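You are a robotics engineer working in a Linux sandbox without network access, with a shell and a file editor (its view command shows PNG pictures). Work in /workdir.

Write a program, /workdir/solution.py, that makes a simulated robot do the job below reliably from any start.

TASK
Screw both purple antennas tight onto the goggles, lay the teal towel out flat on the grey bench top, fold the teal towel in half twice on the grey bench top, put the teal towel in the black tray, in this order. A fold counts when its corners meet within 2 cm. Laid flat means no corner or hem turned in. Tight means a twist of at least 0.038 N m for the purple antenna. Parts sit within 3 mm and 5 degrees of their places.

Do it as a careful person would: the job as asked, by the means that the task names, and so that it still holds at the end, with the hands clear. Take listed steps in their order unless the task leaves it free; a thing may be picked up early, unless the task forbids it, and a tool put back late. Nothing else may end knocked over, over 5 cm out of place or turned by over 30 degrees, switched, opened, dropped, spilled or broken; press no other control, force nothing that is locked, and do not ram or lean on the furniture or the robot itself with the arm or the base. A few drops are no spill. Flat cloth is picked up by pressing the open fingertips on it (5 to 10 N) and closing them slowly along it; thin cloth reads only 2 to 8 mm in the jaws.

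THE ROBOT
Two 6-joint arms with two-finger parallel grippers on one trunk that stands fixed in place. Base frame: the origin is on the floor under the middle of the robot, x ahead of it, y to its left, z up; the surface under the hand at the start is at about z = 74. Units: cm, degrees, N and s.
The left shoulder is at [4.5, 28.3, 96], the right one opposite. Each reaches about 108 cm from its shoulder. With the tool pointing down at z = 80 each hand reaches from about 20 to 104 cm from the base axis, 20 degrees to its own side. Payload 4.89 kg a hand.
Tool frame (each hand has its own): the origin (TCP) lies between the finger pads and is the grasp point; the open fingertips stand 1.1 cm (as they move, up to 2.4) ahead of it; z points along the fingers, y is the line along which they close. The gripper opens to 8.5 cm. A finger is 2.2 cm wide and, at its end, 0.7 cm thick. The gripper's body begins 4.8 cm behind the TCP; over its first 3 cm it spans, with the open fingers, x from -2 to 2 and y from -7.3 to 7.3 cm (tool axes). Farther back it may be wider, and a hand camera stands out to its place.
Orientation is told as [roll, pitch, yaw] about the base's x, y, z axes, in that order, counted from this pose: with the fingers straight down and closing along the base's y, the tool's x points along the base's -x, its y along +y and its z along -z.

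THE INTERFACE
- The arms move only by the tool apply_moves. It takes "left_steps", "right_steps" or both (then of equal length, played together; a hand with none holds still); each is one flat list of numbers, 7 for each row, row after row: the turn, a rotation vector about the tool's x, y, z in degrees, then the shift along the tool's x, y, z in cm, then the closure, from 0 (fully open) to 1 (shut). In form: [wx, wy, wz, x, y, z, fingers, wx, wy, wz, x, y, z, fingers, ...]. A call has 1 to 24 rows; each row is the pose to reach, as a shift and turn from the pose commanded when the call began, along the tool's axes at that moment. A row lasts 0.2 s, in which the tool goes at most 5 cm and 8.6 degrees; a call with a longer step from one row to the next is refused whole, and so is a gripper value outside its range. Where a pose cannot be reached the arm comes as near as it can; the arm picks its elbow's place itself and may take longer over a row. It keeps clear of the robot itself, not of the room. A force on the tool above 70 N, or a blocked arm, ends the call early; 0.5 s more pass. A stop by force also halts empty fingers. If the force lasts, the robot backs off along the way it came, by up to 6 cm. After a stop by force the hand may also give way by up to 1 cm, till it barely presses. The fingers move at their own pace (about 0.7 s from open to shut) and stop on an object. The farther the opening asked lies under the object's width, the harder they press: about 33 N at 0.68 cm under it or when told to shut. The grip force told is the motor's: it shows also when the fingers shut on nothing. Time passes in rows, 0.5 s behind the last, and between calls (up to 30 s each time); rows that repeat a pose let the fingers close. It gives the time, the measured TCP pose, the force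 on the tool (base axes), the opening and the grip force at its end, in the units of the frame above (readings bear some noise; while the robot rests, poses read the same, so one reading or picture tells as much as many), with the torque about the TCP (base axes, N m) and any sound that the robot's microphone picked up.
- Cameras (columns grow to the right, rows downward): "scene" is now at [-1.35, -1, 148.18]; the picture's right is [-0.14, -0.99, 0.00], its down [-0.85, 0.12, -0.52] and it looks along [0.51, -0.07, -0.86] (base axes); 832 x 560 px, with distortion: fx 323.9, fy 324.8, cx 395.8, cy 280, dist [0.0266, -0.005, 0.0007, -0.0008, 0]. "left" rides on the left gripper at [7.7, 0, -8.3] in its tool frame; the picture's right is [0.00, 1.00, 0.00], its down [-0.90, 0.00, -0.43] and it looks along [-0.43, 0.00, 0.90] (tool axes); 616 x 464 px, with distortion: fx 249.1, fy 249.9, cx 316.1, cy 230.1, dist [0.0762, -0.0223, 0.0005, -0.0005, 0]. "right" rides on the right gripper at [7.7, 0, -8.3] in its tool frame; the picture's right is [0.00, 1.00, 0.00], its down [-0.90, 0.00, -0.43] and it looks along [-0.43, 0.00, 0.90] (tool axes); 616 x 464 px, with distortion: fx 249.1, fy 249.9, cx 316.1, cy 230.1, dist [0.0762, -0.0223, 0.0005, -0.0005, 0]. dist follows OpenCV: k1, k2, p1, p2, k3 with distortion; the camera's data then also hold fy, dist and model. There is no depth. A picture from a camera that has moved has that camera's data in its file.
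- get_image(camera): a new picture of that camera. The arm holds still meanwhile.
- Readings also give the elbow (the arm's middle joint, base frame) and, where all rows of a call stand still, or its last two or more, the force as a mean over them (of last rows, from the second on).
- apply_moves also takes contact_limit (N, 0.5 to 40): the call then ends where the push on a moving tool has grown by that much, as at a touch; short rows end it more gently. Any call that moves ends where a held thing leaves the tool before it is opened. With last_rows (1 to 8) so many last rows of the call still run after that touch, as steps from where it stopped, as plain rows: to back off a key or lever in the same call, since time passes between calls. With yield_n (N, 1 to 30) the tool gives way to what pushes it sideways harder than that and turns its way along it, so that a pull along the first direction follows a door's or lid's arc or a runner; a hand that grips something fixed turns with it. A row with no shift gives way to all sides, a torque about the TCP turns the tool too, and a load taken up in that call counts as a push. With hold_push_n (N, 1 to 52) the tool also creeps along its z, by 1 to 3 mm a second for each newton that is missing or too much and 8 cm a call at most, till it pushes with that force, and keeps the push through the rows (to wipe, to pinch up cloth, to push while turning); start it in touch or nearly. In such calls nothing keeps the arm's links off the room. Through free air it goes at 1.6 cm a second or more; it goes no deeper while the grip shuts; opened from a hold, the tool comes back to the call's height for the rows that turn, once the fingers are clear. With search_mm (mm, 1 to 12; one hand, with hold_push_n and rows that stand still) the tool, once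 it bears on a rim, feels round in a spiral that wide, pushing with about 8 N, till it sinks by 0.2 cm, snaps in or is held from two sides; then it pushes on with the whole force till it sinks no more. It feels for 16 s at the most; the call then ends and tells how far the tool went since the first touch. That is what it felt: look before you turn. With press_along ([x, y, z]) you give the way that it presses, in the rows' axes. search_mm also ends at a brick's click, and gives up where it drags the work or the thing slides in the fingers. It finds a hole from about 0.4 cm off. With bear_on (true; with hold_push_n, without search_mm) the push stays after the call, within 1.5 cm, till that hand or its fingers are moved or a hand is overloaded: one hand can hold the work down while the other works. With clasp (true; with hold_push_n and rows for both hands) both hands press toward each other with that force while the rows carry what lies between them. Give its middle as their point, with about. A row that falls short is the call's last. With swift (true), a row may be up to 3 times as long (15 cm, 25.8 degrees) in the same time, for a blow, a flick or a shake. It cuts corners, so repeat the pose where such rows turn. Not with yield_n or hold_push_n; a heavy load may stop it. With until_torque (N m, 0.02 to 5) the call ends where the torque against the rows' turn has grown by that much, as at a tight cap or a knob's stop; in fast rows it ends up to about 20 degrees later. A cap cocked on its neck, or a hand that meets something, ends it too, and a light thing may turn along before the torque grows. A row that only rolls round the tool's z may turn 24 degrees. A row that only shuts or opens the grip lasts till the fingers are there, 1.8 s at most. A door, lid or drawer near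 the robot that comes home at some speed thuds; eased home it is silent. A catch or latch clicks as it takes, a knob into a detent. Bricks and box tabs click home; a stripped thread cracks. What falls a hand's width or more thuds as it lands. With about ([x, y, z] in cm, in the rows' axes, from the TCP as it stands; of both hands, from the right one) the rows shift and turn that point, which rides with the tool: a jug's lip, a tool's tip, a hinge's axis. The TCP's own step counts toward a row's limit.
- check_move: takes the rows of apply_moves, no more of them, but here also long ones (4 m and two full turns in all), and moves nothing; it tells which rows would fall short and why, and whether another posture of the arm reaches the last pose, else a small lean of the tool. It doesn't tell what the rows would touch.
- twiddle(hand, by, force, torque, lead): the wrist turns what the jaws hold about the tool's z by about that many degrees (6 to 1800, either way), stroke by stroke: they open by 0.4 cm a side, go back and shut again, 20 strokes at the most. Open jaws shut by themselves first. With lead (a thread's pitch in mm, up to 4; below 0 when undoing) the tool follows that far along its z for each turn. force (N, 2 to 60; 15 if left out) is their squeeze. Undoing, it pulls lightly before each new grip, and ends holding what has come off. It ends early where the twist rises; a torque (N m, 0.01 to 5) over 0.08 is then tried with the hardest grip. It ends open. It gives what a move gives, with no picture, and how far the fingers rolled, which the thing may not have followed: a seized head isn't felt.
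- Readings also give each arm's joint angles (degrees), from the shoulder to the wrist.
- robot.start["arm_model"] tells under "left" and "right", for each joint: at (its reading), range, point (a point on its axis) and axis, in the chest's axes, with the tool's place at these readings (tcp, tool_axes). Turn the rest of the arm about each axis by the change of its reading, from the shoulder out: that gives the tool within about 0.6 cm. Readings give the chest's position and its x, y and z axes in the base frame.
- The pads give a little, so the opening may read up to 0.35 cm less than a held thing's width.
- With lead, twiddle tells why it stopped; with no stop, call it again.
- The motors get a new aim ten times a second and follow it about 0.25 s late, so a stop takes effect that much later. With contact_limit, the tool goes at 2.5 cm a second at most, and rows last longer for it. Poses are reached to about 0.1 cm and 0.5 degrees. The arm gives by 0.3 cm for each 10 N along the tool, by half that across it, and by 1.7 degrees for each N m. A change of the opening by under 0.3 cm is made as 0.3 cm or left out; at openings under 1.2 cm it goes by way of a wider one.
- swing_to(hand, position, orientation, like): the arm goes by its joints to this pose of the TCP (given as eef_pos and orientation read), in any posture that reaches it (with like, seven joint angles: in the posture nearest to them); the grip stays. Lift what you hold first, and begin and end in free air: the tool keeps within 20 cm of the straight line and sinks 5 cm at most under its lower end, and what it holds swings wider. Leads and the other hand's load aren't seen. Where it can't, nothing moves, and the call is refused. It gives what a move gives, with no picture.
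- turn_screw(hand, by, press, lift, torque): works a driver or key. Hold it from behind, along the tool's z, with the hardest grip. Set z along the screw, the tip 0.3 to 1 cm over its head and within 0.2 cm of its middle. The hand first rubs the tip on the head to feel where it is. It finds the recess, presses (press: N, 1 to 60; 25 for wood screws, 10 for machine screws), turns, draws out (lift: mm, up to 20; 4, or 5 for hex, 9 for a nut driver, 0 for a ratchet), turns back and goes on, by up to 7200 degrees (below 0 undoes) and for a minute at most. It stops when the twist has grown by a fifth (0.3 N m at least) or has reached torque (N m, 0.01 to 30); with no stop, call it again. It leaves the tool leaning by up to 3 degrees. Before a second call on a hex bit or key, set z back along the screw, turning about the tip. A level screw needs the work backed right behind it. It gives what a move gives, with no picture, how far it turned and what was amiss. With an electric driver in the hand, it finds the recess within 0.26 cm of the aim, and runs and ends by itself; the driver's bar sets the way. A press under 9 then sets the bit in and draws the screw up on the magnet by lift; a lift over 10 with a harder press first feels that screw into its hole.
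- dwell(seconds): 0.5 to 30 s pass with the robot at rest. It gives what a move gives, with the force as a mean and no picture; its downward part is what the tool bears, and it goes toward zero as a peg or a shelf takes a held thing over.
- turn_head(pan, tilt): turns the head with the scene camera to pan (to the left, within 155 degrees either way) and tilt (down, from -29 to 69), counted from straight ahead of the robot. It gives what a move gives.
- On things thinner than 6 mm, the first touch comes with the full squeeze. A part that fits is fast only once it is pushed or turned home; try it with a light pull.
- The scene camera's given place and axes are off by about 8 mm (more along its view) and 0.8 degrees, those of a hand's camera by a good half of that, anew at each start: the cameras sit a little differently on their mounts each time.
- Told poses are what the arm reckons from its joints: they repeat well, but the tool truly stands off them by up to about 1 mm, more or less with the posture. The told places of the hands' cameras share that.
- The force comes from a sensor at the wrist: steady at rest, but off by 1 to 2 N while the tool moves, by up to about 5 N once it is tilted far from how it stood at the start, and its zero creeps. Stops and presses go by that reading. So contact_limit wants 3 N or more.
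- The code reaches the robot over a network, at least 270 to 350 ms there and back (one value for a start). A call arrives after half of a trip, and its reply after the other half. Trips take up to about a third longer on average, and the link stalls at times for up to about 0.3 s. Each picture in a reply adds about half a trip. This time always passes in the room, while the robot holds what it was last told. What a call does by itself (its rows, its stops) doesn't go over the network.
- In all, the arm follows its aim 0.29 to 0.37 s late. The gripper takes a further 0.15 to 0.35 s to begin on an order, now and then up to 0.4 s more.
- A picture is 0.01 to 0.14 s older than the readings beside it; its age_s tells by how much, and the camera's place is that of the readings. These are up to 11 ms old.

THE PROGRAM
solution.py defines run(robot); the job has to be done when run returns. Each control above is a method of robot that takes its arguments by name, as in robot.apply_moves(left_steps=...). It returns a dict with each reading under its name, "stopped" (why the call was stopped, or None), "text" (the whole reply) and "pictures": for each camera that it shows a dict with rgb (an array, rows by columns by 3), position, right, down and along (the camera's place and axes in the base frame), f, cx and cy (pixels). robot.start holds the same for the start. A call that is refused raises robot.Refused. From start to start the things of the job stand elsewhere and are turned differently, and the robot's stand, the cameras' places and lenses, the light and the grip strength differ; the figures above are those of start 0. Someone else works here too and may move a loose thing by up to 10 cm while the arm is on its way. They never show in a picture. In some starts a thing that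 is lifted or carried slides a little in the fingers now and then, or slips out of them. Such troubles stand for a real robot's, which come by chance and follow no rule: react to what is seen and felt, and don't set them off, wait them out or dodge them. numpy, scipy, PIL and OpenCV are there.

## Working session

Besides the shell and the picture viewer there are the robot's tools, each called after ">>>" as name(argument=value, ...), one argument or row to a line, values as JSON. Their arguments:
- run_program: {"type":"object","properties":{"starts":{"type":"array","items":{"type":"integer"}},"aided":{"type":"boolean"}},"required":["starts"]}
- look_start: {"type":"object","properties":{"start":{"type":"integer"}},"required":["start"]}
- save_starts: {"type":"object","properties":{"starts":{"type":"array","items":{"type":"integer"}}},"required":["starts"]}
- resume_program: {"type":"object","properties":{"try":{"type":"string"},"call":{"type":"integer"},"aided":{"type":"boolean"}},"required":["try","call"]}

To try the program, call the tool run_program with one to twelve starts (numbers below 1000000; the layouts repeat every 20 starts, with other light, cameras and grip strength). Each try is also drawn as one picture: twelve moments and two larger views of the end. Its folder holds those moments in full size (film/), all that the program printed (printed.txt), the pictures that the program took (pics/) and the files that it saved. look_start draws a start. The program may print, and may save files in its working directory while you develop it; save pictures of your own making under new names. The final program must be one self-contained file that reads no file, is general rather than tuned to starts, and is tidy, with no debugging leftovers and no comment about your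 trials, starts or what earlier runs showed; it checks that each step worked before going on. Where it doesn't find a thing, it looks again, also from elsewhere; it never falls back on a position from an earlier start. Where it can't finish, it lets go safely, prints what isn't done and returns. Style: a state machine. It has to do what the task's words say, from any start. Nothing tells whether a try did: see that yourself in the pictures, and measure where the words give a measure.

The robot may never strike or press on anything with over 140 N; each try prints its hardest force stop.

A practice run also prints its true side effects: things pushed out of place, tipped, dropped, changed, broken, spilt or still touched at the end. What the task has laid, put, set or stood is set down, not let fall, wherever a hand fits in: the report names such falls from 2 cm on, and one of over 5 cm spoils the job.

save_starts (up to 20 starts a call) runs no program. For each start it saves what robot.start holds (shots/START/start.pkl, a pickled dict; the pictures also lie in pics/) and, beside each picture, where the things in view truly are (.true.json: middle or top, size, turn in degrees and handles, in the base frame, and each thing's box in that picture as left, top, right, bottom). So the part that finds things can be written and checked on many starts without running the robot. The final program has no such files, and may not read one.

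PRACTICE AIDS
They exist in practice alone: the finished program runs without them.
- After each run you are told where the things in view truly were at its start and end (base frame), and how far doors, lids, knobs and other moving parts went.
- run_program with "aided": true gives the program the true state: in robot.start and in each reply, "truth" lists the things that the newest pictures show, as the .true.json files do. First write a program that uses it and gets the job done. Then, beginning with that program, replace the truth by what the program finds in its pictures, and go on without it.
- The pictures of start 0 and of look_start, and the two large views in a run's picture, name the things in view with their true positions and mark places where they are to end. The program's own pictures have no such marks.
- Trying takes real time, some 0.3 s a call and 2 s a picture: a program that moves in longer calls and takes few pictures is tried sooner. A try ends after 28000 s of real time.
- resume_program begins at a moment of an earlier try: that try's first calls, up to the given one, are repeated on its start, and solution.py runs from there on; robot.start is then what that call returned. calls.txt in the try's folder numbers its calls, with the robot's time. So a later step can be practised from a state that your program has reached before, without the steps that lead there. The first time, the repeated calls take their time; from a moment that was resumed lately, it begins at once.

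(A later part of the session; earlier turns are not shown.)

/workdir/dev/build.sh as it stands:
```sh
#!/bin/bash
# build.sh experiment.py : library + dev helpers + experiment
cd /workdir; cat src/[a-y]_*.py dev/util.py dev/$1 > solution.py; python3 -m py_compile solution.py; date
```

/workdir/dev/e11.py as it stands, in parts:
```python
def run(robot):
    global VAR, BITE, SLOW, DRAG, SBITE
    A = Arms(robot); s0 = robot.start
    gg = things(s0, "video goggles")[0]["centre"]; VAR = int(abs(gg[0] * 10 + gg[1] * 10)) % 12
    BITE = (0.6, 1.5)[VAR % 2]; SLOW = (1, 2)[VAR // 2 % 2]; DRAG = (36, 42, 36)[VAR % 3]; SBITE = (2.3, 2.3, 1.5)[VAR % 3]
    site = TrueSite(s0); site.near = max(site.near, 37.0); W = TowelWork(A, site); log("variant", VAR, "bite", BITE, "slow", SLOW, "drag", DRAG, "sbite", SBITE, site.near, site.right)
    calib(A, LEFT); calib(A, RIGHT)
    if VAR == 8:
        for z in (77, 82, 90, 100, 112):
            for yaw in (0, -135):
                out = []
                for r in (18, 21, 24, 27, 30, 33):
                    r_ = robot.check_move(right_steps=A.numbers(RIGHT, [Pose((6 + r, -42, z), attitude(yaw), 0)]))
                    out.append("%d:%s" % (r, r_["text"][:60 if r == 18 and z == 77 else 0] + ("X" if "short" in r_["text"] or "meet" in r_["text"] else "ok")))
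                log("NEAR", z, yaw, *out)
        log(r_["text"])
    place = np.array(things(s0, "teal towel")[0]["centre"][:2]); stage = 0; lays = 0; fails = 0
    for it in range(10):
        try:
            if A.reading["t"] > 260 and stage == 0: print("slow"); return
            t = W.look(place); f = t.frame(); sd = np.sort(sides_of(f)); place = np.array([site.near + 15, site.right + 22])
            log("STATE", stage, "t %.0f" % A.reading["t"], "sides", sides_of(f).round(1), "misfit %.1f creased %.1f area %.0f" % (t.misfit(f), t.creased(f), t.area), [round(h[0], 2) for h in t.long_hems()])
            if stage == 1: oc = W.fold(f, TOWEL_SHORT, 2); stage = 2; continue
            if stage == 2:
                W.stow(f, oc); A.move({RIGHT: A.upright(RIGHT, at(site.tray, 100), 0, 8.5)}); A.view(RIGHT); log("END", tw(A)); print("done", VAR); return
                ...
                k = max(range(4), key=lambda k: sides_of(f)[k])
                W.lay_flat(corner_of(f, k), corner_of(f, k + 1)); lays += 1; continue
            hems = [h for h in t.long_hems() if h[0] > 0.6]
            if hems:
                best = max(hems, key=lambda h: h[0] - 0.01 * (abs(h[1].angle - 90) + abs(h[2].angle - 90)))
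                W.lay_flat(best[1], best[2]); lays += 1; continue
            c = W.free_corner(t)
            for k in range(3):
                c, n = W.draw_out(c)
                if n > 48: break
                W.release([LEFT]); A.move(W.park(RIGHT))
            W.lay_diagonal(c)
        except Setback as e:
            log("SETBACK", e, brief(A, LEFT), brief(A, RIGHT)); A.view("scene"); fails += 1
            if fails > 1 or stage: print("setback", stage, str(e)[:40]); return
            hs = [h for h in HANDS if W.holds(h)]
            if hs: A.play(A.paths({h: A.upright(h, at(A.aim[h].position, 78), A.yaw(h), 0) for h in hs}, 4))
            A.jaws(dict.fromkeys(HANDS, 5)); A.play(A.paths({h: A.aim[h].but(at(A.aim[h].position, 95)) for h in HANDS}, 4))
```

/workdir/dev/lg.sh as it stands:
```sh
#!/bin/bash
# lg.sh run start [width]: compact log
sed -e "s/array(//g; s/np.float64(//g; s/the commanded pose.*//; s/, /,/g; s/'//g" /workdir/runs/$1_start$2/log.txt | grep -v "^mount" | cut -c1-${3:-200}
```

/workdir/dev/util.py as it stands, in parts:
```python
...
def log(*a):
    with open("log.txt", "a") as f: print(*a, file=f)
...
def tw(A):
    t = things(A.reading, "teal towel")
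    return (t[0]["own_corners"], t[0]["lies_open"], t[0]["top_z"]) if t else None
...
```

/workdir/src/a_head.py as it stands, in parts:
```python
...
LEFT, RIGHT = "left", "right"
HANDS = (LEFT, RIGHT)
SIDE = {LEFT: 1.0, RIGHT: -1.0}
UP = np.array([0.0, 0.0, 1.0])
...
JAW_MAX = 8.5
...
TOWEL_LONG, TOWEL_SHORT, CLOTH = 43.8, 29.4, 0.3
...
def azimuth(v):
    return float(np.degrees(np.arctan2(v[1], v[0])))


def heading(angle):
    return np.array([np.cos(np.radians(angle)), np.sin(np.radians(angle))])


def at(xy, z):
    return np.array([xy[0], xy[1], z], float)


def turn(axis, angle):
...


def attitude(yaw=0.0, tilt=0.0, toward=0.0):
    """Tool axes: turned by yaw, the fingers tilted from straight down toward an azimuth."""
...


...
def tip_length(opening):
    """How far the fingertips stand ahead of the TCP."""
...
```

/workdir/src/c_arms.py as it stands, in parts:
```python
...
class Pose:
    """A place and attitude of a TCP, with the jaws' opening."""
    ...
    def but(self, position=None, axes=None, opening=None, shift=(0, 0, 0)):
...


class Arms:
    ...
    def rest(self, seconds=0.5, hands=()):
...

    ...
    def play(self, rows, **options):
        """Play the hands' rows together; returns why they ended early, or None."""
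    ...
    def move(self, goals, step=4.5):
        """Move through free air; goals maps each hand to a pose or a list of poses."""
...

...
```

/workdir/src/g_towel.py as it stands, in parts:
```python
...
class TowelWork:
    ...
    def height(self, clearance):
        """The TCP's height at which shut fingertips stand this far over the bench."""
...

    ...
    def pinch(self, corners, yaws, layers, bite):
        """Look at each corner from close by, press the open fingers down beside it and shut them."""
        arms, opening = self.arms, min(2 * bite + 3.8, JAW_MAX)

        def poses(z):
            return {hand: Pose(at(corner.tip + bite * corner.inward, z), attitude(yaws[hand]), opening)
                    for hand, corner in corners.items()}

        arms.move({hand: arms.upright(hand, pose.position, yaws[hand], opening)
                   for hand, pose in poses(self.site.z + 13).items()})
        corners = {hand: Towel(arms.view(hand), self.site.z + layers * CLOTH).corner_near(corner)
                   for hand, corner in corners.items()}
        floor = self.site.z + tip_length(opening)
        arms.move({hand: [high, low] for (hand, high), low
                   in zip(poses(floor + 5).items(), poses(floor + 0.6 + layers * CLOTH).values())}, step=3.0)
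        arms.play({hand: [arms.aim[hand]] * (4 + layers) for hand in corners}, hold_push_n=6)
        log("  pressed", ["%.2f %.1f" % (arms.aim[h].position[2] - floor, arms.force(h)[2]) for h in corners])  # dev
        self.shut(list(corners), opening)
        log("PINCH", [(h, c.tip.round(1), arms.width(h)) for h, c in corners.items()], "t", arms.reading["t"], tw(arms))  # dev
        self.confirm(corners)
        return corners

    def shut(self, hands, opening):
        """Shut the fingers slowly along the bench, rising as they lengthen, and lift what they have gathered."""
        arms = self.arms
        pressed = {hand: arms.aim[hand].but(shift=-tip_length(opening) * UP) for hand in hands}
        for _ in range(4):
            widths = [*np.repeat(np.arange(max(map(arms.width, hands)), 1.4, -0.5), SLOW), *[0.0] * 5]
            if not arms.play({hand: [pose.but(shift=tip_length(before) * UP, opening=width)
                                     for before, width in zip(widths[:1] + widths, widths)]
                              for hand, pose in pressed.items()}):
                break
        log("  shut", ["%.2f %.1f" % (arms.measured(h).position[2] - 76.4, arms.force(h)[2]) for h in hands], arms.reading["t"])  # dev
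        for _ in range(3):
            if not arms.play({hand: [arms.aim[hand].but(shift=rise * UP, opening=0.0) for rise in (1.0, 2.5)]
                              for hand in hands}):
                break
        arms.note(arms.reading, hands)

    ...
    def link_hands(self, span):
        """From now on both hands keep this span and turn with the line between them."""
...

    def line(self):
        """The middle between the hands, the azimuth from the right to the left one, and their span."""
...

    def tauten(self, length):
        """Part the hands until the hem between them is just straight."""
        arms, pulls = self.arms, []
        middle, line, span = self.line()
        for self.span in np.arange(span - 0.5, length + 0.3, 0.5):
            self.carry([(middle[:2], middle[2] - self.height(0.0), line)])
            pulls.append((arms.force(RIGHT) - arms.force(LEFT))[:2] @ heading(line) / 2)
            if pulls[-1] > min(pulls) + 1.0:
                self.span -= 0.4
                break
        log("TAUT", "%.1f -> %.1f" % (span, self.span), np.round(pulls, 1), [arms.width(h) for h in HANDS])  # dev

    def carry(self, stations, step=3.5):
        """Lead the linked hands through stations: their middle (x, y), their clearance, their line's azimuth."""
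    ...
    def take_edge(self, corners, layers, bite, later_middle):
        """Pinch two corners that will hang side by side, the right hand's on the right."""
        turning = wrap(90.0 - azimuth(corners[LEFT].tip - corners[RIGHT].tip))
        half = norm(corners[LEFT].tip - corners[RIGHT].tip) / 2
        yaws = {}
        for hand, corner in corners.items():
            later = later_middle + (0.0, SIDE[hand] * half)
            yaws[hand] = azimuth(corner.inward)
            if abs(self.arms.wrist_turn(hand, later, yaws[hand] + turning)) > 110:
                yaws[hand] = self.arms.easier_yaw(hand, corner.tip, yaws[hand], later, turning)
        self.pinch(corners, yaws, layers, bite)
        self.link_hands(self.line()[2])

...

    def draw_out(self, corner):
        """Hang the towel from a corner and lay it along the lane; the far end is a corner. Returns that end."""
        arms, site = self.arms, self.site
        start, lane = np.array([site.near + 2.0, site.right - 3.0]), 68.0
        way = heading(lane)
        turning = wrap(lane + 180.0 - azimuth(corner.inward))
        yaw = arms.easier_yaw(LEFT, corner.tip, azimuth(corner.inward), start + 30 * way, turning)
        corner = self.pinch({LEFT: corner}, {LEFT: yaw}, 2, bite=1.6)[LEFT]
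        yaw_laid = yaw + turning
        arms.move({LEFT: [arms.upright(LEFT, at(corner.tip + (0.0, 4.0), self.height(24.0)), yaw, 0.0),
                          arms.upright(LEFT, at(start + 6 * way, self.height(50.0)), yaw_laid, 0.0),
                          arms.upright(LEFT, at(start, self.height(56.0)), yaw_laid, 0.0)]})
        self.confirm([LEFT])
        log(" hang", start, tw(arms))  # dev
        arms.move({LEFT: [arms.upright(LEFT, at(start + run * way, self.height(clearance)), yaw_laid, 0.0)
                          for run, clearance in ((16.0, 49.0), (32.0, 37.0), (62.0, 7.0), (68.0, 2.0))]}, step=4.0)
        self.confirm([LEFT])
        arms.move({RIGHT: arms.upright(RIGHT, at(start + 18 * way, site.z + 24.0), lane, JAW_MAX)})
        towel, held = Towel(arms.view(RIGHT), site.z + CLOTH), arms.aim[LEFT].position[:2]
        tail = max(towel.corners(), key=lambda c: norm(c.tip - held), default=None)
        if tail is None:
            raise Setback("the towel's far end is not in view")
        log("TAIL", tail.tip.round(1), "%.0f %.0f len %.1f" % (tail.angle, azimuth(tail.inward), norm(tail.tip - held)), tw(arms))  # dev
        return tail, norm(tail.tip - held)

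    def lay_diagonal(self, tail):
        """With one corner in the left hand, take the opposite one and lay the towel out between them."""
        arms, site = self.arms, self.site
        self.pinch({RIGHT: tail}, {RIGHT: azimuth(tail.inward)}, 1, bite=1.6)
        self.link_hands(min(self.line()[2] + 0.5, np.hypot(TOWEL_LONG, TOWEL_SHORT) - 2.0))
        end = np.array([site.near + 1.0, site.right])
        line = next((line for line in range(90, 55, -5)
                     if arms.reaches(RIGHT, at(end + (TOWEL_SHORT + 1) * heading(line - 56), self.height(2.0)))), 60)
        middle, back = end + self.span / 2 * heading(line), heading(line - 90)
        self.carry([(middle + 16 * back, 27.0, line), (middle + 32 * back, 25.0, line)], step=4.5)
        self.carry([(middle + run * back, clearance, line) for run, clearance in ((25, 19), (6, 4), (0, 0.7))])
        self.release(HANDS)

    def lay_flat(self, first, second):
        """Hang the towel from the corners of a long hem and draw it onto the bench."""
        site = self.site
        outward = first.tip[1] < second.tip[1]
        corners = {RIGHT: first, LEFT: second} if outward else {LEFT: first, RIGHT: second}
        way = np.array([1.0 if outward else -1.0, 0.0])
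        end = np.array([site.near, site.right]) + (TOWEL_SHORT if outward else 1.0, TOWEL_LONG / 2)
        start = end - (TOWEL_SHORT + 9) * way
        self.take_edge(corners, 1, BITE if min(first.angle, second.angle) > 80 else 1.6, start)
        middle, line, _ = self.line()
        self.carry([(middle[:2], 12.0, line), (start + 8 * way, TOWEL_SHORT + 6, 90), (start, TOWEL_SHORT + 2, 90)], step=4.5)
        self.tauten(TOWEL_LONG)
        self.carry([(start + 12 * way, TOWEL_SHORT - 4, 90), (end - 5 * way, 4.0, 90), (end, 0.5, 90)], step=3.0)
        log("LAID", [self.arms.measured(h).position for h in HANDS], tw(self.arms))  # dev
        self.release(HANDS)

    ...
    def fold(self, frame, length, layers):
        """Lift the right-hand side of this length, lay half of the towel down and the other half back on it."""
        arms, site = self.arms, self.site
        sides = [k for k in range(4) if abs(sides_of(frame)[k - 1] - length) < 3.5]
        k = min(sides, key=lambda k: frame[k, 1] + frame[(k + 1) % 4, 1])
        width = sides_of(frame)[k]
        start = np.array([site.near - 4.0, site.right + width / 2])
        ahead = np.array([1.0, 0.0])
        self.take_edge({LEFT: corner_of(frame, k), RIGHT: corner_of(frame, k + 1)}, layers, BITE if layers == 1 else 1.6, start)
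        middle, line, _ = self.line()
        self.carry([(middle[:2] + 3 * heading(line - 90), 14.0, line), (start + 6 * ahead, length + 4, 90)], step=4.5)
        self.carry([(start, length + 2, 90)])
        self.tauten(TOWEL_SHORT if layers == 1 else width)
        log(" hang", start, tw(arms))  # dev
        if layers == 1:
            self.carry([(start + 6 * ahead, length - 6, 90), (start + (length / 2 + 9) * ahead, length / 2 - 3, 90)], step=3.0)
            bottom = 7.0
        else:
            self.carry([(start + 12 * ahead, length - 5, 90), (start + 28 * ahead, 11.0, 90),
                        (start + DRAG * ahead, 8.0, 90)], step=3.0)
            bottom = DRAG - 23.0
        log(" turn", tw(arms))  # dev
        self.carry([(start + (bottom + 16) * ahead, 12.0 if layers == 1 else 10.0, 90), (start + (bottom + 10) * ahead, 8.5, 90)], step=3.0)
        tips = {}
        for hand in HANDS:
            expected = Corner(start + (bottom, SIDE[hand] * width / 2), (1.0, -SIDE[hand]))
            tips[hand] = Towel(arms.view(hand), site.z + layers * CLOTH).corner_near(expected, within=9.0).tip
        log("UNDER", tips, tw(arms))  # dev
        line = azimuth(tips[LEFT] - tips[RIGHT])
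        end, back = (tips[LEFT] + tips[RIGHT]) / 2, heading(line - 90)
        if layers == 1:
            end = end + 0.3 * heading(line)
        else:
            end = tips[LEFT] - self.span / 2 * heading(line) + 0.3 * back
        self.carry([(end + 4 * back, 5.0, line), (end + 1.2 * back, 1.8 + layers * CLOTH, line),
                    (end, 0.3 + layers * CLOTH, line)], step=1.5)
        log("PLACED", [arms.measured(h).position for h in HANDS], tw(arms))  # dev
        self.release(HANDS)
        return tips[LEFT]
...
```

```bash
cd /workdir; grep NEAR runs/012_start0/log.txt | cut -c1-150; for s in 2 9 17 19; do echo "== $s $(head -1 runs/012_start$s/log.txt | cut -c1-50)"; dev/lg.sh 012 $s 230 | awk '/STATE 0/{buf=""} {buf=buf"\n"$0} END{print buf}' | grep -v "pressed"; done
```

```text
NEAR 77 0 18:right hand would fall short: row 1 (row 1: the arm would meeX 21:X 24:X 27:X 30:ok 33:ok
NEAR 77 -135 18:right hand would fall short: row 1 (row 1: the arm would meeX 21:X 24:X 27:X 30:ok 33:ok
NEAR 82 0 18:X 21:X 24:X 27:ok 30:ok 33:ok
NEAR 82 -135 18:X 21:X 24:X 27:ok 30:ok 33:ok
NEAR 90 0 18:X 21:ok 24:ok 27:ok 30:ok 33:ok
NEAR 90 -135 18:X 21:ok 24:ok 27:ok 30:ok 33:ok
NEAR 100 0 18:X 21:ok 24:ok 27:ok 30:ok 33:ok
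NEAR 100 -135 18:X 21:ok 24:ok 27:ok 30:ok 33:ok
NEAR 112 0 18:X 21:ok 24:ok 27:ok 30:ok 33:ok
NEAR 112 -135 18:X 21:ok 24:ok 27:ok 30:ok 33:ok
== 2 variant 4 bite 0.6 slow 1 drag 42 sbite 2.3 39.2 6

STATE 0 t 261 sides [29.6 43.6 29.3 42.1] misfit 1.0 creased 0.0 area 1263 [1.0,1.0]
  shut [0.01 6.6,0.00 7.1] 281.2
PINCH [(left,[40.3, 7.3]),0.64),(right,[69.2, 6.8]),0.24)] t 282.6 ([[69.5,49.8,74.6],[39.9,49.5,74.3],[40.2,7.2,77.6],[68.8,7.0,76.6]],0.95,78.5)
TAUT 27.9 -> 27.5 [-1.   0.2] [0.4,0.2]
 hang [35.2        21.05738325] ([[33.4,9.3,78.1],[39.5,38.1,80.2],[35.0,34.9,121.7],[35.2,7.1,120.2]],0.11,121.7)
 turn ([[36.6,9.3,74.3],[41.5,38.6,74.8],[65.8,34.9,94.8],[66.1,7.2,93.3]],0.67,94.8)
UNDER {left: [41.23700078,37.98193449]),right: [36.7066439 , 9.36189298])} ([[36.6,9.3,74.3],[41.5,38.6,74.8],[51.9,35.0,84.4],[52.2,7.3,82.9]],0.6,84.4)
PLACED [[41.08,37.47,77.24]),[36.89,10.34,77.01])] ([[36.3,9.3,74.3],[41.2,38.6,74.5],[40.9,37.7,76.6],[36.9,10.3,75.0]],0.49,76.6)
LOOK [48.9 22.7] ([[36.3,9.3,74.3],[41.3,38.6,74.8],[41.2,37.8,77.0],[36.9,10.2,75.3]],0.49,77.0)
STATE 1 t 310 sides [22.4 29.1 20.4 29.2] misfit 0.6 creased 7.9 area 621 []
  shut [0.12 -0.2,-0.01 5.4] 340.2
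PINCH [(left,[36.5, 9.5]),0.48),(right,[57.9, 7.3]),0.68)] t 341.7 ([[37.7,10.4,76.9],[41.2,38.6,74.7],[41.4,37.6,76.9],[38.0,10.7,77.8]],0.45,79.1)
TAUT 19.2 -> 19.8 [-0.2 -0.2  0.4  1.8] [0.48,0.4]
 hang [35.2        17.45678463] ([[35.4,27.4,105.5],[38.3,26.3,78.6],[38.6,26.4,79.5],[35.8,27.1,106.5]],0.1,108.2)
 turn ([[77.4,27.1,82.2],[54.5,26.1,74.3],[58.2,26.4,74.3],[77.8,26.7,83.2]],0.42,84.7)
UNDER {left: [54.70027155,25.98333256]),right: [57.48090866, 5.41556266])} ([[64.4,27.1,82.7],[54.5,26.1,74.3],[58.2,26.4,74.3],[64.8,26.7,83.7]],0.3,85.3)
PLACED [[55.07,25.98,77.27]),[57.78, 6.52,77.39])] ([[55.3,25.8,75.1],[54.5,26.1,74.3],[58.1,26.3,74.3],[55.7,25.5,76.1]],0.27,77.9)
LOOK [63.3 16.3] ([[55.5,25.9,75.0],[54.4,26.0,74.3],[58.1,26.4,74.3],[55.8,25.6,76.0]],0.27,77.7)
STATE 2 t 374 sides [21.5 15.2 22.3 17.3] misfit 1.1 creased 0.9 area 350 []
  shut [0.13 5.6] 394.1
PINCH [(right,[54.7,25.7]),0.8)] t 395.5 ([[55.3,25.2,77.3],[55.1,26.7,76.8],[56.8,24.6,76.6],[55.4,25.0,78.9]],0.23,80.1)
 hang ([[46.2,-41.8,103.7],[47.8,-41.6,103.0],[45.2,-43.2,102.7],[45.7,-42.4,105.4]],0.11,106.0)
STOWED t 409.1 [64.18,-29.9,77.67] [0.0,0.4,44.8] F [-0.9,-1.1,1.4] w 0.68 gf 19.3  ([[65.1,-28.8,76.6],[66.7,-28.6,75.9],[64.1,-30.3,75.6],[64.6,-29.5,78.3]],0.21,79.6)
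END ([[66.7,-30.5,75.3],[67.1,-29.1,74.7],[64.2,-30.9,74.9],[66.4,-29.9,77.1]],0.23,79.2)
== 9 variant 9 bite 1.5 slow 1 drag 36 sbite 2.3 37.0 5

STATE 0 t 181 sides [40.5 29.9 43.6 28.6] misfit 2.1 creased 2.9 area 1229 [1.0,0.85]
  shut [0.03 3.0,0.05 5.2] 202.4
PINCH [(left,[38.2, 6.5]),0.44),(right,[66.8, 6.4]),0.4)] t 203.7 ([[66.4,6.8,76.6],[38.7,6.9,76.6],[36.7,48.4,74.5],[66.1,49.1,74.8]],0.89,78.4)
TAUT 26.4 -> 26.5 [1.  0.7 2.2] [0.44,0.36]
 hang [33.         19.98611273] ([[32.3,5.9,120.3],[32.4,33.9,119.9],[35.6,35.6,80.2],[36.7,6.2,80.4]],0.1,121.4)
 turn ([[63.3,6.1,93.5],[63.3,33.8,93.1],[38.7,35.6,74.3],[38.5,5.8,74.3]],0.67,94.6)
UNDER {left: [38.7587928 ,35.40863807]),right: [38.38729841, 5.95657446])} ([[49.3,6.1,83.0],[49.4,33.8,82.6],[38.7,35.6,74.3],[38.5,5.8,74.3]],0.6,84.1)
PLACED [[38.64,34.16,77.06]),[38.41, 7.72,77.06])] ([[37.7,7.1,75.2],[38.1,34.7,74.8],[38.5,35.6,74.3],[38.5,5.8,74.3]],0.5,76.5)
LOOK [49.4 20.2] ([[38.6,6.7,75.0],[38.2,34.5,75.1],[38.6,35.6,74.3],[38.5,5.8,74.3]],0.51,76.2)
STATE 1 t 231 sides [21.9 29.7 21.5 29.8] misfit 0.6 creased 1.1 area 644 []
  shut [0.03 2.1,0.35 3.6] 247.9
PINCH [(left,[38.7, 6. ]),0.24),(right,[58.6, 6. ]),0.76)] t 249.2 ([[39.6,6.9,78.7],[39.0,34.8,75.0],[39.4,35.5,74.3],[40.1,7.3,76.7]],0.44,80.1)
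TAUT 17.6 -> 17.7 [-0.   0.2  2.2] [0.24,0.76]
 hang [33.         15.95953006] ([[32.9,25.0,107.6],[34.2,26.1,80.3],[34.2,25.3,78.6],[33.2,24.6,105.6]],0.06,108.9)
 turn ([[68.9,24.8,84.3],[50.2,25.9,74.5],[47.1,24.4,74.3],[69.2,24.5,82.2]],0.41,85.7)
UNDER {left: [47.37710339,24.43497622]),right: [49.7216365 , 4.44781288])} ([[55.8,24.8,84.7],[50.2,25.9,74.5],[47.1,24.4,74.3],[56.1,24.5,82.7]],0.29,86.2)
PLACED [[47.57,24.44,77.31]),[49.77, 6.87,77.5 ])] ([[47.5,24.5,77.1],[49.9,25.9,74.6],[46.8,24.5,74.3],[47.9,24.2,75.1]],0.26,78.7)
LOOK [55.6 14.4] ([[47.2,23.9,75.9],[49.4,25.1,74.4],[46.4,23.3,74.3],[47.5,23.3,75.1]],0.27,78.7)
STATE 2 t 279 sides [21.9 14.7 22.1 16.9] misfit 1.1 creased 3.4 area 340 []
  shut [0.30 4.9] 298.6
PINCH [(right,[46.8,23.7]),0.8)] t 300.0 ([[47.3,23.4,80.1],[47.9,22.9,76.5],[46.7,23.3,76.8],[47.3,22.8,79.1]],0.23,81.0)
 hang ([[40.5,-46.7,106.4],[40.1,-47.2,102.8],[41.0,-45.8,103.1],[40.4,-46.4,105.5]],0.11,107.4)
STOWED t 313.2 [59.41,-34.99,77.68] [-0.1,0.3,42.6] F [0.7,-0.3,0.7] w 0.76 gf 25.1  ([[60.4,-34.2,78.9],[58.8,-34.3,74.7],[60.9,-33.3,75.6],[60.3,-33.9,78.0]],0.21,80.0)
END ([[59.9,-32.9,78.3],[58.7,-35.2,74.7],[60.8,-33.2,75.4],[60.5,-33.8,76.6]],0.23,79.7)
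== 17 variant 2 bite 0.6 slow 2 drag 36 sbite 1.5 37.0 -

STATE 0 t 230 sides [29.7 43.4 29.1 42. ] misfit 1.0 creased 0.0 area 1256 [1.0,1.0]
  shut [-0.01 5.3,-0.04 5.2] 248.9
PINCH [(left,[38. ,-7.6]),0.28),(right,[66.8,-8.5]),0.31)] t 250.3 ([[66.5,-8.1,76.5],[38.2,-7.3,76.5],[37.7,34.4,74.8],[67.3,34.8,74.7]],0.96,77.7)
TAUT 28.1 -> 28.7 [0.2 0.4 0.8 2. ] [0.25,0.31]
 hang [33.          6.33498527] ([[32.9,-8.2,120.1],[32.9,20.9,120.1],[27.9,22.3,80.8],[34.8,-5.8,78.2]],0.12,121.1)
 turn ([[63.8,-8.0,93.2],[63.8,20.7,93.2],[36.6,23.5,74.3],[36.0,-6.3,74.3]],0.69,94.2)
UNDER {left: [36.52889935,23.13770804]),right: [35.95198527,-6.02719406])} ([[50.0,-7.9,82.9],[49.8,20.7,82.8],[36.6,23.5,74.3],[36.0,-6.3,74.3]],0.62,83.8)
PLACED [[36.48,23.18,77.04]),[35.94,-5.38,77.07])] ([[35.9,-5.4,75.0],[36.4,23.3,74.9],[36.5,23.5,74.3],[35.8,-6.2,74.3]],0.5,76.1)
LOOK [46.9  7.9] ([[35.6,-5.2,74.8],[36.3,23.2,75.3],[36.6,23.5,74.3],[35.8,-6.2,74.3]],0.5,76.1)
STATE 1 t 279 sides [21.8 29.9 21.6 29.1] misfit 0.4 creased 0.0 area 640 []
  shut [-0.01 3.2,0.01 3.4] 310.1
PINCH [(left,[35.9,-6. ]),0.45),(right,[56.9,-7. ]),0.84)] t 311.5 ([[36.9,-5.0,77.2],[36.2,22.7,75.0],[36.4,22.8,74.3],[36.9,-5.3,77.5]],0.45,79.0)
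TAUT 18.7 -> 18.8 [-0.   0.8  2.2] [0.39,0.73]
 hang [33.          2.37673331] ([[33.0,11.9,106.2],[36.8,12.7,79.7],[35.9,12.8,79.7],[32.6,12.1,106.4]],0.09,107.7)
 turn ([[69.0,11.8,82.8],[48.9,11.9,74.3],[47.7,12.0,74.6],[68.6,12.0,83.1]],0.4,84.3)
UNDER {left: [47.85455997,11.88332352]),right: [49.84155344,-9.0949293 ])} ([[56.0,11.8,83.3],[48.9,11.9,74.3],[47.6,12.0,74.6],[55.6,12.0,83.6]],0.29,84.9)
PLACED [[48.13,11.95,77.36]),[49.99,-6.75,77.43])] ([[48.2,12.0,75.7],[48.5,11.8,74.2],[47.2,11.9,74.6],[47.8,12.1,76.0]],0.26,77.6)
LOOK [56.   1.9] ([[48.7,12.4,75.8],[48.6,11.8,74.3],[47.2,11.8,74.8],[47.9,12.0,75.4]],0.27,77.3)
STATE 2 t 339 sides [22.2 15.2 22.2 16.4] misfit 0.7 creased 0.3 area 346 []
  shut [-0.01 3.1] 362.6
PINCH [(right,[47.5,12.1]),0.64)] t 363.9 ([[48.5,11.4,78.0],[48.6,11.3,76.6],[47.7,11.7,77.1],[48.0,11.4,78.1]],0.24,80.1)
 hang ([[34.6,-53.0,104.3],[34.5,-53.1,102.9],[35.1,-52.3,103.7],[34.8,-52.5,104.4]],0.12,105.8)
STOWED t 377.3 [54.67,-39.88,77.3] [0.1,-0.1,42.9] F [-0.1,-0.1,-0.2] w 0.53 gf 21.3  ([[54.7,-40.0,76.6],[54.5,-40.1,75.2],[55.2,-39.2,76.0],[54.9,-39.4,76.6]],0.21,79.8)
END ([[55.5,-39.4,76.2],[54.4,-40.8,74.7],[55.1,-38.8,74.9],[55.3,-39.3,75.5]],0.23,78.6)
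== 19 variant 10 bite 0.6 slow 2 drag 42 sbite 2.3 44.2 

STATE 0 t 256 sides [29.3 43.6 29.4 42.1] misfit 0.9 creased 0.0 area 1257 [1.0,0.97]
  shut [0.37 1.2,0.03 7.5] 297.7
PINCH [(left,[45.2,12.6]),0.28),(right,[74.3,12.1]),0.35)] t 299.1 ([[73.9,12.4,76.4],[45.5,12.9,76.8],[44.6,54.7,74.6],[74.3,55.4,74.3]],0.96,77.9)
TAUT 28.2 -> 28.3 [0.1 0.6 2.7] [0.25,0.33]
 hang [40.2        26.55505289] ([[40.4,12.2,120.2],[39.9,41.2,119.7],[42.2,43.4,79.8],[40.7,14.5,78.1]],0.1,120.6)
 turn ([[71.2,12.4,93.3],[70.8,40.9,92.8],[44.0,43.5,74.3],[43.2,14.0,75.1]],0.7,93.7)
UNDER {left: [44.00673812,43.31350032]),right: [43.17748464,14.09887024])} ([[57.2,12.5,82.9],[56.9,41.0,82.4],[44.0,43.5,74.3],[43.2,14.0,75.1]],0.63,83.3)
PLACED [[44.15,43.14,77.02]),[43.21,14.96,77.12])] ([[43.2,15.0,75.1],[43.8,43.5,74.5],[43.7,43.5,74.2],[43.0,13.9,74.4]],0.51,76.0)
LOOK [54.2 28.1] ([[43.1,15.3,74.9],[44.2,43.5,75.5],[43.6,43.4,74.3],[43.1,13.8,74.7]],0.52,75.9)
STATE 1 t 329 sides [21.5 29.8 21.9 29.9] misfit 0.4 creased 0.0 area 650 []
  shut [0.41 0.3,0.05 7.2] 388.1
PINCH [(left,[43.3,13.9]),0.45),(right,[64.4,12.9]),0.45)] t 389.6 ([[44.1,14.8,77.4],[43.8,43.0,75.4],[43.4,42.6,74.3],[44.0,14.4,77.9]],0.48,78.4)
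TAUT 18.8 -> 18.4 [-0.2  0.8] [0.28,0.4]
 hang [40.2       22.6310603] ([[39.9,32.3,106.1],[38.4,30.9,79.3],[35.7,29.8,77.6],[39.5,32.7,106.4]],0.11,107.7)
 turn ([[81.9,32.2,82.8],[61.3,29.9,74.4],[56.6,27.5,74.3],[81.4,32.7,83.1]],0.42,84.6)
UNDER {left: [57.21975856,27.9526319 ]),right: [62.62610263, 9.63037616])} ([[68.9,32.2,83.3],[61.3,29.9,74.4],[56.5,27.5,74.4],[68.5,32.6,83.5]],0.33,84.6)
PLACED [[57.41,28.1 ,77.35]),[62.86,10.31,77.32])] ([[57.2,28.2,75.7],[59.9,29.5,74.2],[55.4,26.9,74.6],[56.6,28.5,76.0]],0.29,77.4)
LOOK [67.2 19.8] ([[57.6,28.1,76.2],[59.9,29.2,74.3],[55.7,25.3,74.5],[56.3,28.3,74.8]],0.29,77.2)
STATE 2 t 420 sides [22.7 15.  21.9 18.7] misfit 2.1 creased 4.0 area 365 []
  shut [0.51 5.0] 446.4
PINCH [(right,[56.2,26.6]),0.88)] t 447.9 ([[57.0,26.5,80.4],[58.5,26.4,74.5],[56.3,26.2,79.2],[56.3,28.0,78.8]],0.24,80.9)
 hang ([[50.5,-42.1,106.7],[53.9,-40.6,83.3],[50.9,-41.1,105.6],[52.1,-41.9,105.2]],0.13,107.1)
STOWED t 463.0 [69.67,-30.01,77.45] [0.1,0.1,41.7] F [-0.3,-0.2,0.9] w 0.80 gf 27.8  ([[70.7,-29.3,78.6],[64.5,-44.5,74.7],[71.0,-28.4,77.5],[72.3,-29.1,77.1]],0.25,79.6)
END ([[71.7,-30.1,76.6],[64.5,-44.5,74.7],[72.1,-28.6,75.6],[72.8,-29.1,75.6]],0.28,79.6)
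```

```bash
cd /workdir && awk '{d=$2-p; p=$2; if (d>6) printf "%d:%.0f ", $1, d}' runs/012_start19/calls.txt; echo; awk '{d=$2-p; p=$2; if (d>6) printf "%d:%.0f ", $1, d}' runs/012_start9/calls.txt; echo; for s in 0 1 4 8 14; do echo "== $s $(head -1 runs/012_start$s/log.txt | cut -c1-50)"; dev/lg.sh 012 $s 170 | grep -v "pressed\|shut\|LAID\|NEAR\|hang\|right hand\|LOOK" | tail -n +3 | sed 's/ t [0-9.]* (/ (/' | head -16; done; grep -A1 "fell short" runs/012_start7/log.txt | cut -c1-900 | head -1 | cut -c 600-; python3 -c "import mujoco" 
```

```text
12:19 13:28 24:19 25:15 39:13 55:30 71:31 92:38 93:11 116:6 
12:16 22:7 35:15 54:20 71:10 92:6 
== 0 variant 8 bite 0.6 slow 1 drag 36 sbite 1.5 37.0 7
STATE 0 t 27 sides [24.4 15.8 20.  27.9] misfit 4.3 creased 87.9 area 405 []
PINCH [(left,[64.8, 5.4]),0.4)] ([[45.8,6.1,74.3],[38.9,-5.5,74.7],[64.9,5.4,78.0],[41.4,16.6,76.5]],0.31,81.2)
TAIL [43.9 20.3] 101 56 len 51.6 ([[43.7,20.0,75.0],[52.9,40.5,74.3],[65.0,69.0,77.8],[55.3,54.3,74.3]],0.57,78.2)
PINCH [(right,[43.9,20.3]),0.0)] ([[45.4,23.2,77.8],[52.9,40.5,74.3],[65.0,69.0,77.8],[55.3,54.3,74.3]],0.56,78.2)
SETBACK the towel is not in the fingers t 85.0 [64.49,67.6,78.37] [0.2,0.1,68.1] F [-0.1,-0.3,-0.8] w 0.40 gf 32.5  t 85.0 [44.75,21.62,78.88] [0.0,0.0,56.3] F [-0.2,0.2,
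STATE 0 t 96 sides [18.8 50.  20.3 49. ] misfit 8.7 creased 21.4 area 722 [0.62]
PINCH [(left,[51.9,61.2]),0.76),(right,[44.8,21.4]),0.68)] ([[44.4,20.6,78.2],[53.0,40.8,74.3],[63.3,69.2,75.7],[54.9,54.8,74.7]],0.55,79.1)
TAUT 39.4 -> 41.0 [0.1 0.6 0.5 0.4 0.5 1.2] [0.72,0.65]
STATE 0 t 141 sides [43.9 28.7 43.5 15.5] misfit 2.6 creased 0.1 area 949 [0.5]
PINCH [(left,[36.8,51.6]),0.72)] ([[35.9,7.9,75.7],[63.9,14.8,74.3],[50.4,56.1,74.5],[47.2,48.5,74.3]],0.73,79.6)
TAIL [50.8 25.7] 93 58 len 44.1 ([[39.9,36.7,74.3],[50.8,25.4,74.3],[64.0,53.7,74.3],[64.4,58.3,74.3]],0.35,79.0)
PINCH [(left,[50.8,25.5]),0.55)] ([[39.4,37.3,74.3],[50.8,25.7,78.2],[64.0,53.7,74.3],[64.4,58.2,74.3]],0.35,79.6)
TAIL [51.9 22.3] 80 84 len 47.0 ([[58.4,49.6,74.3],[64.9,68.4,77.9],[56.5,44.5,74.3],[53.1,21.8,75.0]],0.43,79.4)
PINCH [(left,[51.3,21.7]),0.4)] ([[58.4,49.6,74.3],[68.9,66.6,74.4],[56.5,44.4,74.3],[51.3,21.9,77.8]],0.45,80.0)
TAIL [37.5 27.9] 94 16 len 48.1 ([[53.0,37.1,74.3],[37.5,27.6,74.3],[55.9,48.8,74.3],[64.8,68.9,77.5]],0.43,78.0)
PINCH [(right,[37.7,27.7]),0.36)] ([[53.0,37.1,74.3],[37.6,27.7,77.0],[55.9,48.8,74.3],[64.8,68.9,77.5]],0.41,78.7)
== 1 variant 5 bite 1.5 slow 1 drag 36 sbite 1.5 37.0 -
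PINCH [(left,[ 60.9,-17.8]),0.44)] ([[49.5,-8.0,74.3],[43.7,-19.6,74.9],[58.7,-7.5,74.3],[43.0,0.7,74.3]],0.24,82.6)
TAIL [47.   7.6] 98 56 len 39.9 ([[46.8,7.6,74.3],[51.8,22.3,74.3],[59.9,38.3,74.3],[53.7,15.4,76.3]],0.37,79.8)
PINCH [(left,[46.9, 7.5]),0.4)] ([[47.1,8.0,78.3],[51.8,22.3,74.3],[59.9,38.3,74.3],[53.6,15.5,76.5]],0.37,79.1)
TAIL [46.1  0.1] 80 73 len 47.1 ([[65.0,44.5,77.8],[53.0,21.9,74.2],[44.6,0.7,74.8],[57.5,2.7,74.3]],0.37,78.7)
STOP stopped in row 6 (left hand): the held thing left the tool; 
PINCH [(left,[46.2,-0.1]),0.8)] ([[65.3,44.0,76.0],[53.0,21.9,74.2],[46.1,0.4,77.8],[57.9,2.6,74.3]],0.36,79.6)
TAIL [50.9 -4.1] 89 72 len 49.4 ([[50.8,-4.1,74.3],[50.8,15.9,74.3],[65.1,44.6,77.1],[59.6,23.8,75.3]],0.49,78.5)
PINCH [(right,[50.9,-4. ]),0.65)] ([[50.6,-3.9,78.1],[51.0,15.8,74.3],[65.1,44.5,77.1],[59.7,23.8,75.2]],0.47,79.0)
STATE 0 t 161 sides [53.4 28.8 18.1 27.7] misfit 3.7 creased 44.4 area 771 [0.33]
PINCH [(left,[38.1,34.5]),0.76)] ([[36.3,-18.1,74.3],[58.7,0.1,74.3],[37.8,34.4,78.7],[60.4,18.2,75.5]],0.58,78.9)
TAIL [32.   3.4] 50 42 len 51.5 ([[32.1,2.9,74.7],[59.5,8.4,74.3],[64.9,45.3,77.6],[64.0,28.7,75.5]],0.44,77.6)
PINCH [(right,[32.1, 3.2]),0.47)] ([[32.0,3.2,76.7],[59.3,8.3,74.3],[64.9,45.3,77.6],[64.0,28.7,75.5]],0.43,78.7)
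STATE 0 t 255 sides [51.5 19.9 41.1 22.7] misfit 12.2 creased 31.8 area 728 [1.0,0.42]
PINCH [(right,[59. ,-0.4]),0.29),(left,[37.8,35.3]),0.65)] ([[37.3,-17.9,74.7],[57.5,-0.2,76.6],[37.8,35.6,77.8],[60.2,18.6,75.5]],0.56,78.7)
TAUT 38.9 -> 40.5 [0.4 0.6 0.3 0.4 1.1 1.9] [0.65,0.29]
== 4 variant 4 bite 0.6 slow 1 drag 42 sbite 2.3 39.2 -
PINCH [(left,[46.9, 5. ]),0.6)] ([[54.9,-2.5,74.3],[50.1,-14.2,74.3],[65.8,0.5,74.3],[46.5,5.1,77.0]],0.24,81.3)
TAIL [44.6 11.7] 92 59 len 48.9 ([[58.1,24.3,74.9],[44.3,11.4,74.3],[63.2,38.7,74.3],[67.3,56.6,77.5]],0.46,78.3)
PINCH [(right,[44.5,11.7]),0.44)] ([[58.1,24.3,74.9],[44.8,12.1,78.9],[63.2,38.7,74.3],[67.3,56.6,77.5]],0.45,78.9)
STATE 0 t 108 sides [21.4 23.8 24.8 46.9] misfit 3.2 creased 28.7 area 705 [1.0,0.2]
PINCH [(right,[37.7,-4.8]),0.28),(left,[63.,28.]),0.07)] ([[61.3,7.8,74.3],[37.4,-5.3,79.0],[59.7,27.4,77.7],[39.2,44.0,75.7]],0.54,80.4)
SETBACK the towel is not in the fingers t 157.2 [61.48,27.67,78.72] [0.0,-0.1,12.5] F [-0.3,0.2,0.1] w 0.07 gf 0.1  t 157.2 [38.48,-3.4,78.99] [0.0,0.0,58.5] F [-0.3,-0.4
STATE 0 t 166 sides [22.2 23.5 23.6 47.2] misfit 3.2 creased 30.5 area 707 [0.97,0.23]
PINCH [(right,[37. ,-4.6]),0.39),(left,[62.7,27.8]),0.0)] ([[60.8,7.5,74.3],[36.7,-5.1,79.2],[59.5,26.5,77.4],[39.5,44.1,75.7]],0.54,80.6)
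SETBACK the towel is not in the fingers t 215.0 [61.2,27.45,78.83] [0.0,0.2,11.0] F [-0.1,0.1,-0.3] w 0.00 gf 34.1  t 215.0 [37.88,-3.29,79.01] [0.0,0.0,54.3] F [-0.4,-0.
== 8 variant 7 bite 1.5 slow 2 drag 42 sbite 2.3 37.0 4
STOP stopped in row 6 (left hand): the held thing left the tool; 
PINCH [(left,[44.5,16.7]),0.35)] ([[50.4,6.2,74.3],[44.9,-5.7,74.4],[56.9,-6.1,78.8],[44.2,16.9,77.8]],0.23,80.8)
TAIL [53.5 19.7] 95 103 len 45.9 ([[51.0,33.5,74.3],[53.6,19.5,74.3],[49.3,43.7,74.3],[65.1,66.1,77.2]],0.37,79.6)
PINCH [(left,[53.5,19.5]),0.33)] ([[51.0,33.5,74.3],[53.3,20.6,77.4],[49.1,43.2,74.3],[64.7,65.4,75.2]],0.36,78.9)
TAIL [37.5 19.7] 95 50 len 52.1 ([[52.0,39.9,75.0],[64.6,64.7,76.9],[52.2,38.2,74.3],[37.3,19.6,74.3]],0.45,78.1)
PINCH [(right,[37.6,19.6]),0.28)] ([[52.0,39.9,75.0],[64.6,64.7,76.9],[52.2,38.2,74.3],[38.4,20.8,77.0]],0.43,78.7)
STATE 0 t 125 sides [56.4 33.2 42.6  3. ] misfit 3.9 creased 0.0 area 662 [0.88]
STOP stopped in row 6 (left hand): the held thing left the tool; 
PINCH [(right,[62. ,20.4]),0.72),(left,[35.9,54.7]),0.33)] ([[45.5,29.8,74.8],[36.4,53.7,77.1],[62.0,20.5,76.7],[40.0,3.4,74.3]],0.5,78.9)
TAUT 40.2 -> 40.8 [-0.   0.3  1.   2.1] [0.28,0.72]
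STATE 0 t 184 sides [28.9 41.2 29.2 35.2] misfit 1.6 creased 18.1 area 1096 [1.0]
STOP stopped in row 9 (left hand): the held thing left the tool; 
PINCH [(right,[67.3, 4.9]),0.65),(left,[68.2,47.2]),0.28)] ([[43.2,32.6,74.8],[67.4,46.3,77.9],[67.3,4.7,76.8],[39.4,4.8,74.3]],0.8,79.5)
TAUT 40.0 -> 40.1 [-0.3  0.6  1.4] [0.28,0.65]
STATE 0 t 256 sides [35.2 27.5 40.8 30. ] misfit 1.5 creased 25.8 area 1088 [1.0]
STOP stopped in row 6 (left hand): the held thing left the tool; 
== 14 variant 1 bite 1.5 slow 1 drag 42 sbite 2.3 44.2 -
PINCH [(left,[61.6, 3. ]),0.65)] ([[66.9,-6.7,74.3],[59.9,-17.9,74.6],[77.8,-15.8,75.0],[61.4,3.1,76.6]],0.24,81.2)
TAIL [43.4 10.8] 83 33 len 49.1 ([[66.3,16.4,74.3],[43.6,9.7,75.5],[68.4,31.1,74.3],[72.3,52.3,77.5]],0.47,77.6)
PINCH [(right,[44.1,10.1]),0.29)] ([[66.7,16.7,74.3],[44.1,10.1,79.0],[68.4,31.1,74.3],[72.3,52.3,77.5]],0.46,80.6)
STATE 0 t 108 sides [20.3 34.4 25.6 51. ] misfit 12.3 creased 29.8 area 712 [1.0,0.25]
PINCH [(right,[44.5,-8.5]),0.31),(left,[68.2,25.3]),0.65)] ([[66.8,3.8,74.3],[44.2,-9.2,79.9],[65.7,24.5,78.2],[45.6,40.7,75.7]],0.53,80.7)
TAUT 38.5 -> 39.1 [0.  0.3 0.4 1.2] [0.65,0.29]
STATE 0 t 165 sides [43.1 24.9 37.6 29.7] misfit 3.2 creased 36.2 area 1087 [1.0]
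PINCH [(right,[75. ,-8.1]),0.47),(left,[73.9,33.2]),0.36)] ([[56.4,-7.9,74.3],[75.1,-8.3,77.1],[73.3,32.5,78.7],[45.9,32.7,74.3]],0.81,79.0)
TAUT 38.9 -> 39.5 [0.9 1.  0.9 2.2] [0.36,0.44]
STATE 0 t 226 sides [43.6 28.6 39.1 27.7] misfit 3.4 creased 5.9 area 1159 [0.72,0.42]
PINCH [(left,[46.5,33.7]),0.0),(right,[48.6,-8.9]),0.52)] ([[48.6,-8.9,79.0],[76.3,-7.9,74.3],[74.0,33.9,75.5],[48.1,31.1,76.7]],0.89,79.0)
SETBACK the towel is not in the fingers t 252.1 [47.55,32.56,78.84] [0.4,0.2,-46.0] F [0.6,-0.8,-0.8] w 0.00 gf 32.5  t 252.1 [49.57,-7.67,79.0] [-0.2,0.1,48.4] F [0.8,0.
STATE 0 t 261 sides [41.  28.7 42.1 27.9] misfit 2.1 creased 2.1 area 1178 [1.0,0.97]
PINCH [(right,[75.8,-7.6]),0.52),(left,[74.1,34.6]),0.57)] ([[48.6,-10.7,75.0],[75.8,-7.6,77.9],[73.6,34.0,77.7],[45.5,32.4,74.3]],0.89,79.0)
TAUT 40.1 -> 40.2 [0.7 1.2 1.8] [0.57,0.52]
: [0.02, 0.03, 0.02] | right_gripper_width: 7.05 | right_grasp_force: 0.1 | right_joint angles: [26.9, 35.9, 0.0, 81.2, 116.7, 90.0, -110.4] | right_elbow: [27.91, -30.09, 130.41] | right hand out of reach, approached as far as the arm can: row 19 (row 19: the arm would meet the other arm; short by 1
```

```bash
cd /workdir && python3 - <<'E'
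p='src/g_towel.py'; s=open(p).read()
s=s.replace('''        arms, opening = self.arms, min(2 * bite + 3.8, JAW_MAX)

        def poses(z):
            return {hand: Pose(at(corner.tip + bite * corner.inward, z), attitude(yaws[hand]), opening)
''','''        arms, opening = self.arms, min(2 * bite + 3.8, JAW_MAX)

        def poses(z):
            return {hand: Pose(at(corner.tip + (bite if corner.angle > 75 else max(bite, SHARP)) * corner.inward, z), attitude(yaws[hand]), opening)
''')
a=s.index("        for _ in range(4):\n            widths"); b=s.index('        log("  shut"')
s=s[:a]+'''        for _ in range(4):
            widths = [*np.arange(max(map(arms.width, hands)) - CLOSE, 1.2, -CLOSE), *[0.0] * (1 if CLOSE > 1 else 5)]
            wiggle = [(-1) ** k * WIGGLE * (CLOSE < 1 and k < len(widths) - 1) for k in range(len(widths))]
            if not arms.play({hand: [pose.but(shift=tip_length(before) * UP, opening=width, axes=turn(UP, roll) @ pose.axes)
                                     for before, width, roll in zip([opening] + widths, widths, wiggle)]
                              for hand, pose in pressed.items()}):
                break
'''+s[b:]
s=s.replace('for h in corners])  # dev\n        self.shut','for h in corners], arms.reading["t"], tw(arms))  # dev\n        self.shut')
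s=s.replace("BITE if min(first.angle, second.angle) > 80 else 1.6","BITE").replace("BITE if layers == 1 else 1.6","BITE if layers == 1 else 1.2")
s=s.replace("{RIGHT: azimuth(tail.inward)}, 1, bite=1.6)","{RIGHT: azimuth(tail.inward)}, 1, bite=0.8)")
s=s.replace("corner = self.pinch({LEFT: corner}, {LEFT: yaw}, 2, bite=1.6)[LEFT]","corner = self.pinch({LEFT: corner}, {LEFT: yaw}, 2, bite)[LEFT]").replace("def draw_out(self, corner):","def draw_out(self, corner, bite):")
s=s.replace("self.link_hands(min(self.line()[2] + 0.5, np.hypot(TOWEL_LONG, TOWEL_SHORT) - 2.0))","self.link_hands(self.line()[2])")
s=s.replace("        middle, back = end + self.span / 2 * heading(line), heading(line - 90)\n","        middle, back = end + 25 * heading(line), heading(line - 90)\n")
s=s.replace("25.0, line)], step=4.5)\n","25.0, line)], step=4.5)\n        self.tauten(np.hypot(TOWEL_LONG, TOWEL_SHORT) - 1.5, 1.2)\n")
s=s.replace("def tauten(self, length):","def tauten(self, length, stride=0.5):").replace("np.arange(span - 0.5, length + 0.3, 0.5)","np.arange(min(span, length - 0.5) - 0.2, length + 0.3, stride)")
a=s.index("        if layers == 1:\n            self.carry([(start + 6 * ahead, length - 6"); b=s.index('        log(" turn"')
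s=s[:a]+'''        if layers == 1:
            self.carry([(start + 6 * ahead, length - 6, 90), (start + 28 * ahead, 23.0, 90), (start + 43 * ahead, 17.0, 90)], step=3.5)
            bottom = 8.0
        else:
            def bottoms():
                c = np.array(sorted(tw(arms)[0], key=lambda p: p[2])[:2]); c = c[np.argsort(c[:, 0])]
                return (c[0] - at(start, 74.3)).round(1).tolist(), (c[1] - c[0]).round(1).tolist()
            PATHS = {0: [(12, 24.4, 0), (22, 12, 0)], 1: [(0, 20, 0), (10, 15, 0), (20, 10, 0)], 2: [(3, 20, 0), (12, 14, 0), (20, 10, 0)],
                     3: [(0, 31.4, 40), (0, 21, 40), (10, 15, 20), (20, 10, 0)], 4: [(0, 31.4, 40), (4, 21, 40), (12, 15, 20), (20, 10, 0)],
                     5: [(0, 31.4, 65), (10, 25, 65), (20, 14, 40), (22, 11, 0)], 6: [(0, 31.4, -30), (0, 19, -30), (10, 14, -15), (20, 10, 0)]}
            for v in [(VAR + i) % 7 for i in range(7)] + [1 + VAR % 2]:
                self.carry([(start + 8 * ahead, 22, 90), (start, length + 3, 90)], step=4.5); arms.rest(0.7)
                h = bottoms()
                arms.move({hand: [Pose(at(start + (x, SIDE[hand] * self.span / 2), self.height(z)), attitude(90 + self.yaws[hand], lean, 180), 0) for x, z, lean in PATHS[v]] for hand in HANDS}, step=3.0)
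                log("DRAPE", v, "hang", h, "laid", bottoms())
            bottom = 2.0
'''+s[b:]
open(p,'w').write(s)
s=open('dev/e11.py').read()
s=s.replace("global VAR, BITE, SLOW, DRAG, SBITE","global VAR, BITE, CLOSE, WIGGLE, SHARP, SBITE")
s=s.replace("BITE = (0.6, 1.5)[VAR % 2]; SLOW = (1, 2)[VAR // 2 % 2]; DRAG = (36, 42, 36)[VAR % 3]; SBITE = (2.3, 2.3, 1.5)[VAR % 3]","BITE = (0.6, 0.3)[VAR % 2]; CLOSE = (0.45, 1.6)[VAR // 2 % 2]; SHARP = (0.6, 1.5, 1.5)[VAR % 3]; SBITE = 1.6")
s=s.replace('"slow", SLOW, "drag", DRAG, "sbite", SBITE','"close", CLOSE, "sharp", SHARP')
a=s.index("    if VAR == 8:"); b=s.index("    place = np")
s=s[:a]+'''    for WIGGLE in (0.1, 0.3, 0.6, 1.2):
        t0 = A.reading["t"]; p = A.aim[LEFT]
        A.play({LEFT: [p.but(opening=w, axes=turn(UP, (-1) ** k * WIGGLE) @ p.axes) for k, w in enumerate((8, 7.5, 7, 6.5, 7, 7.5, 8, 8.5))]})
        log("wiggle", WIGGLE, round(A.reading["t"] - t0, 1))
        if A.reading["t"] - t0 < (3.1 if WIGGLE > 0.1 else 4.0): break
'''+s[b:]
s=s.replace("c, n = W.draw_out(c)\n                if n > 48: break","c, n = W.draw_out(c, 0.8 if k else 1.5)\n                if n > (45 if k else 48): break")
open('dev/e12.py','w').write(s)
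E
dev/build.sh e12.py
```

```text
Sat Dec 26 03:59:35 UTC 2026
```

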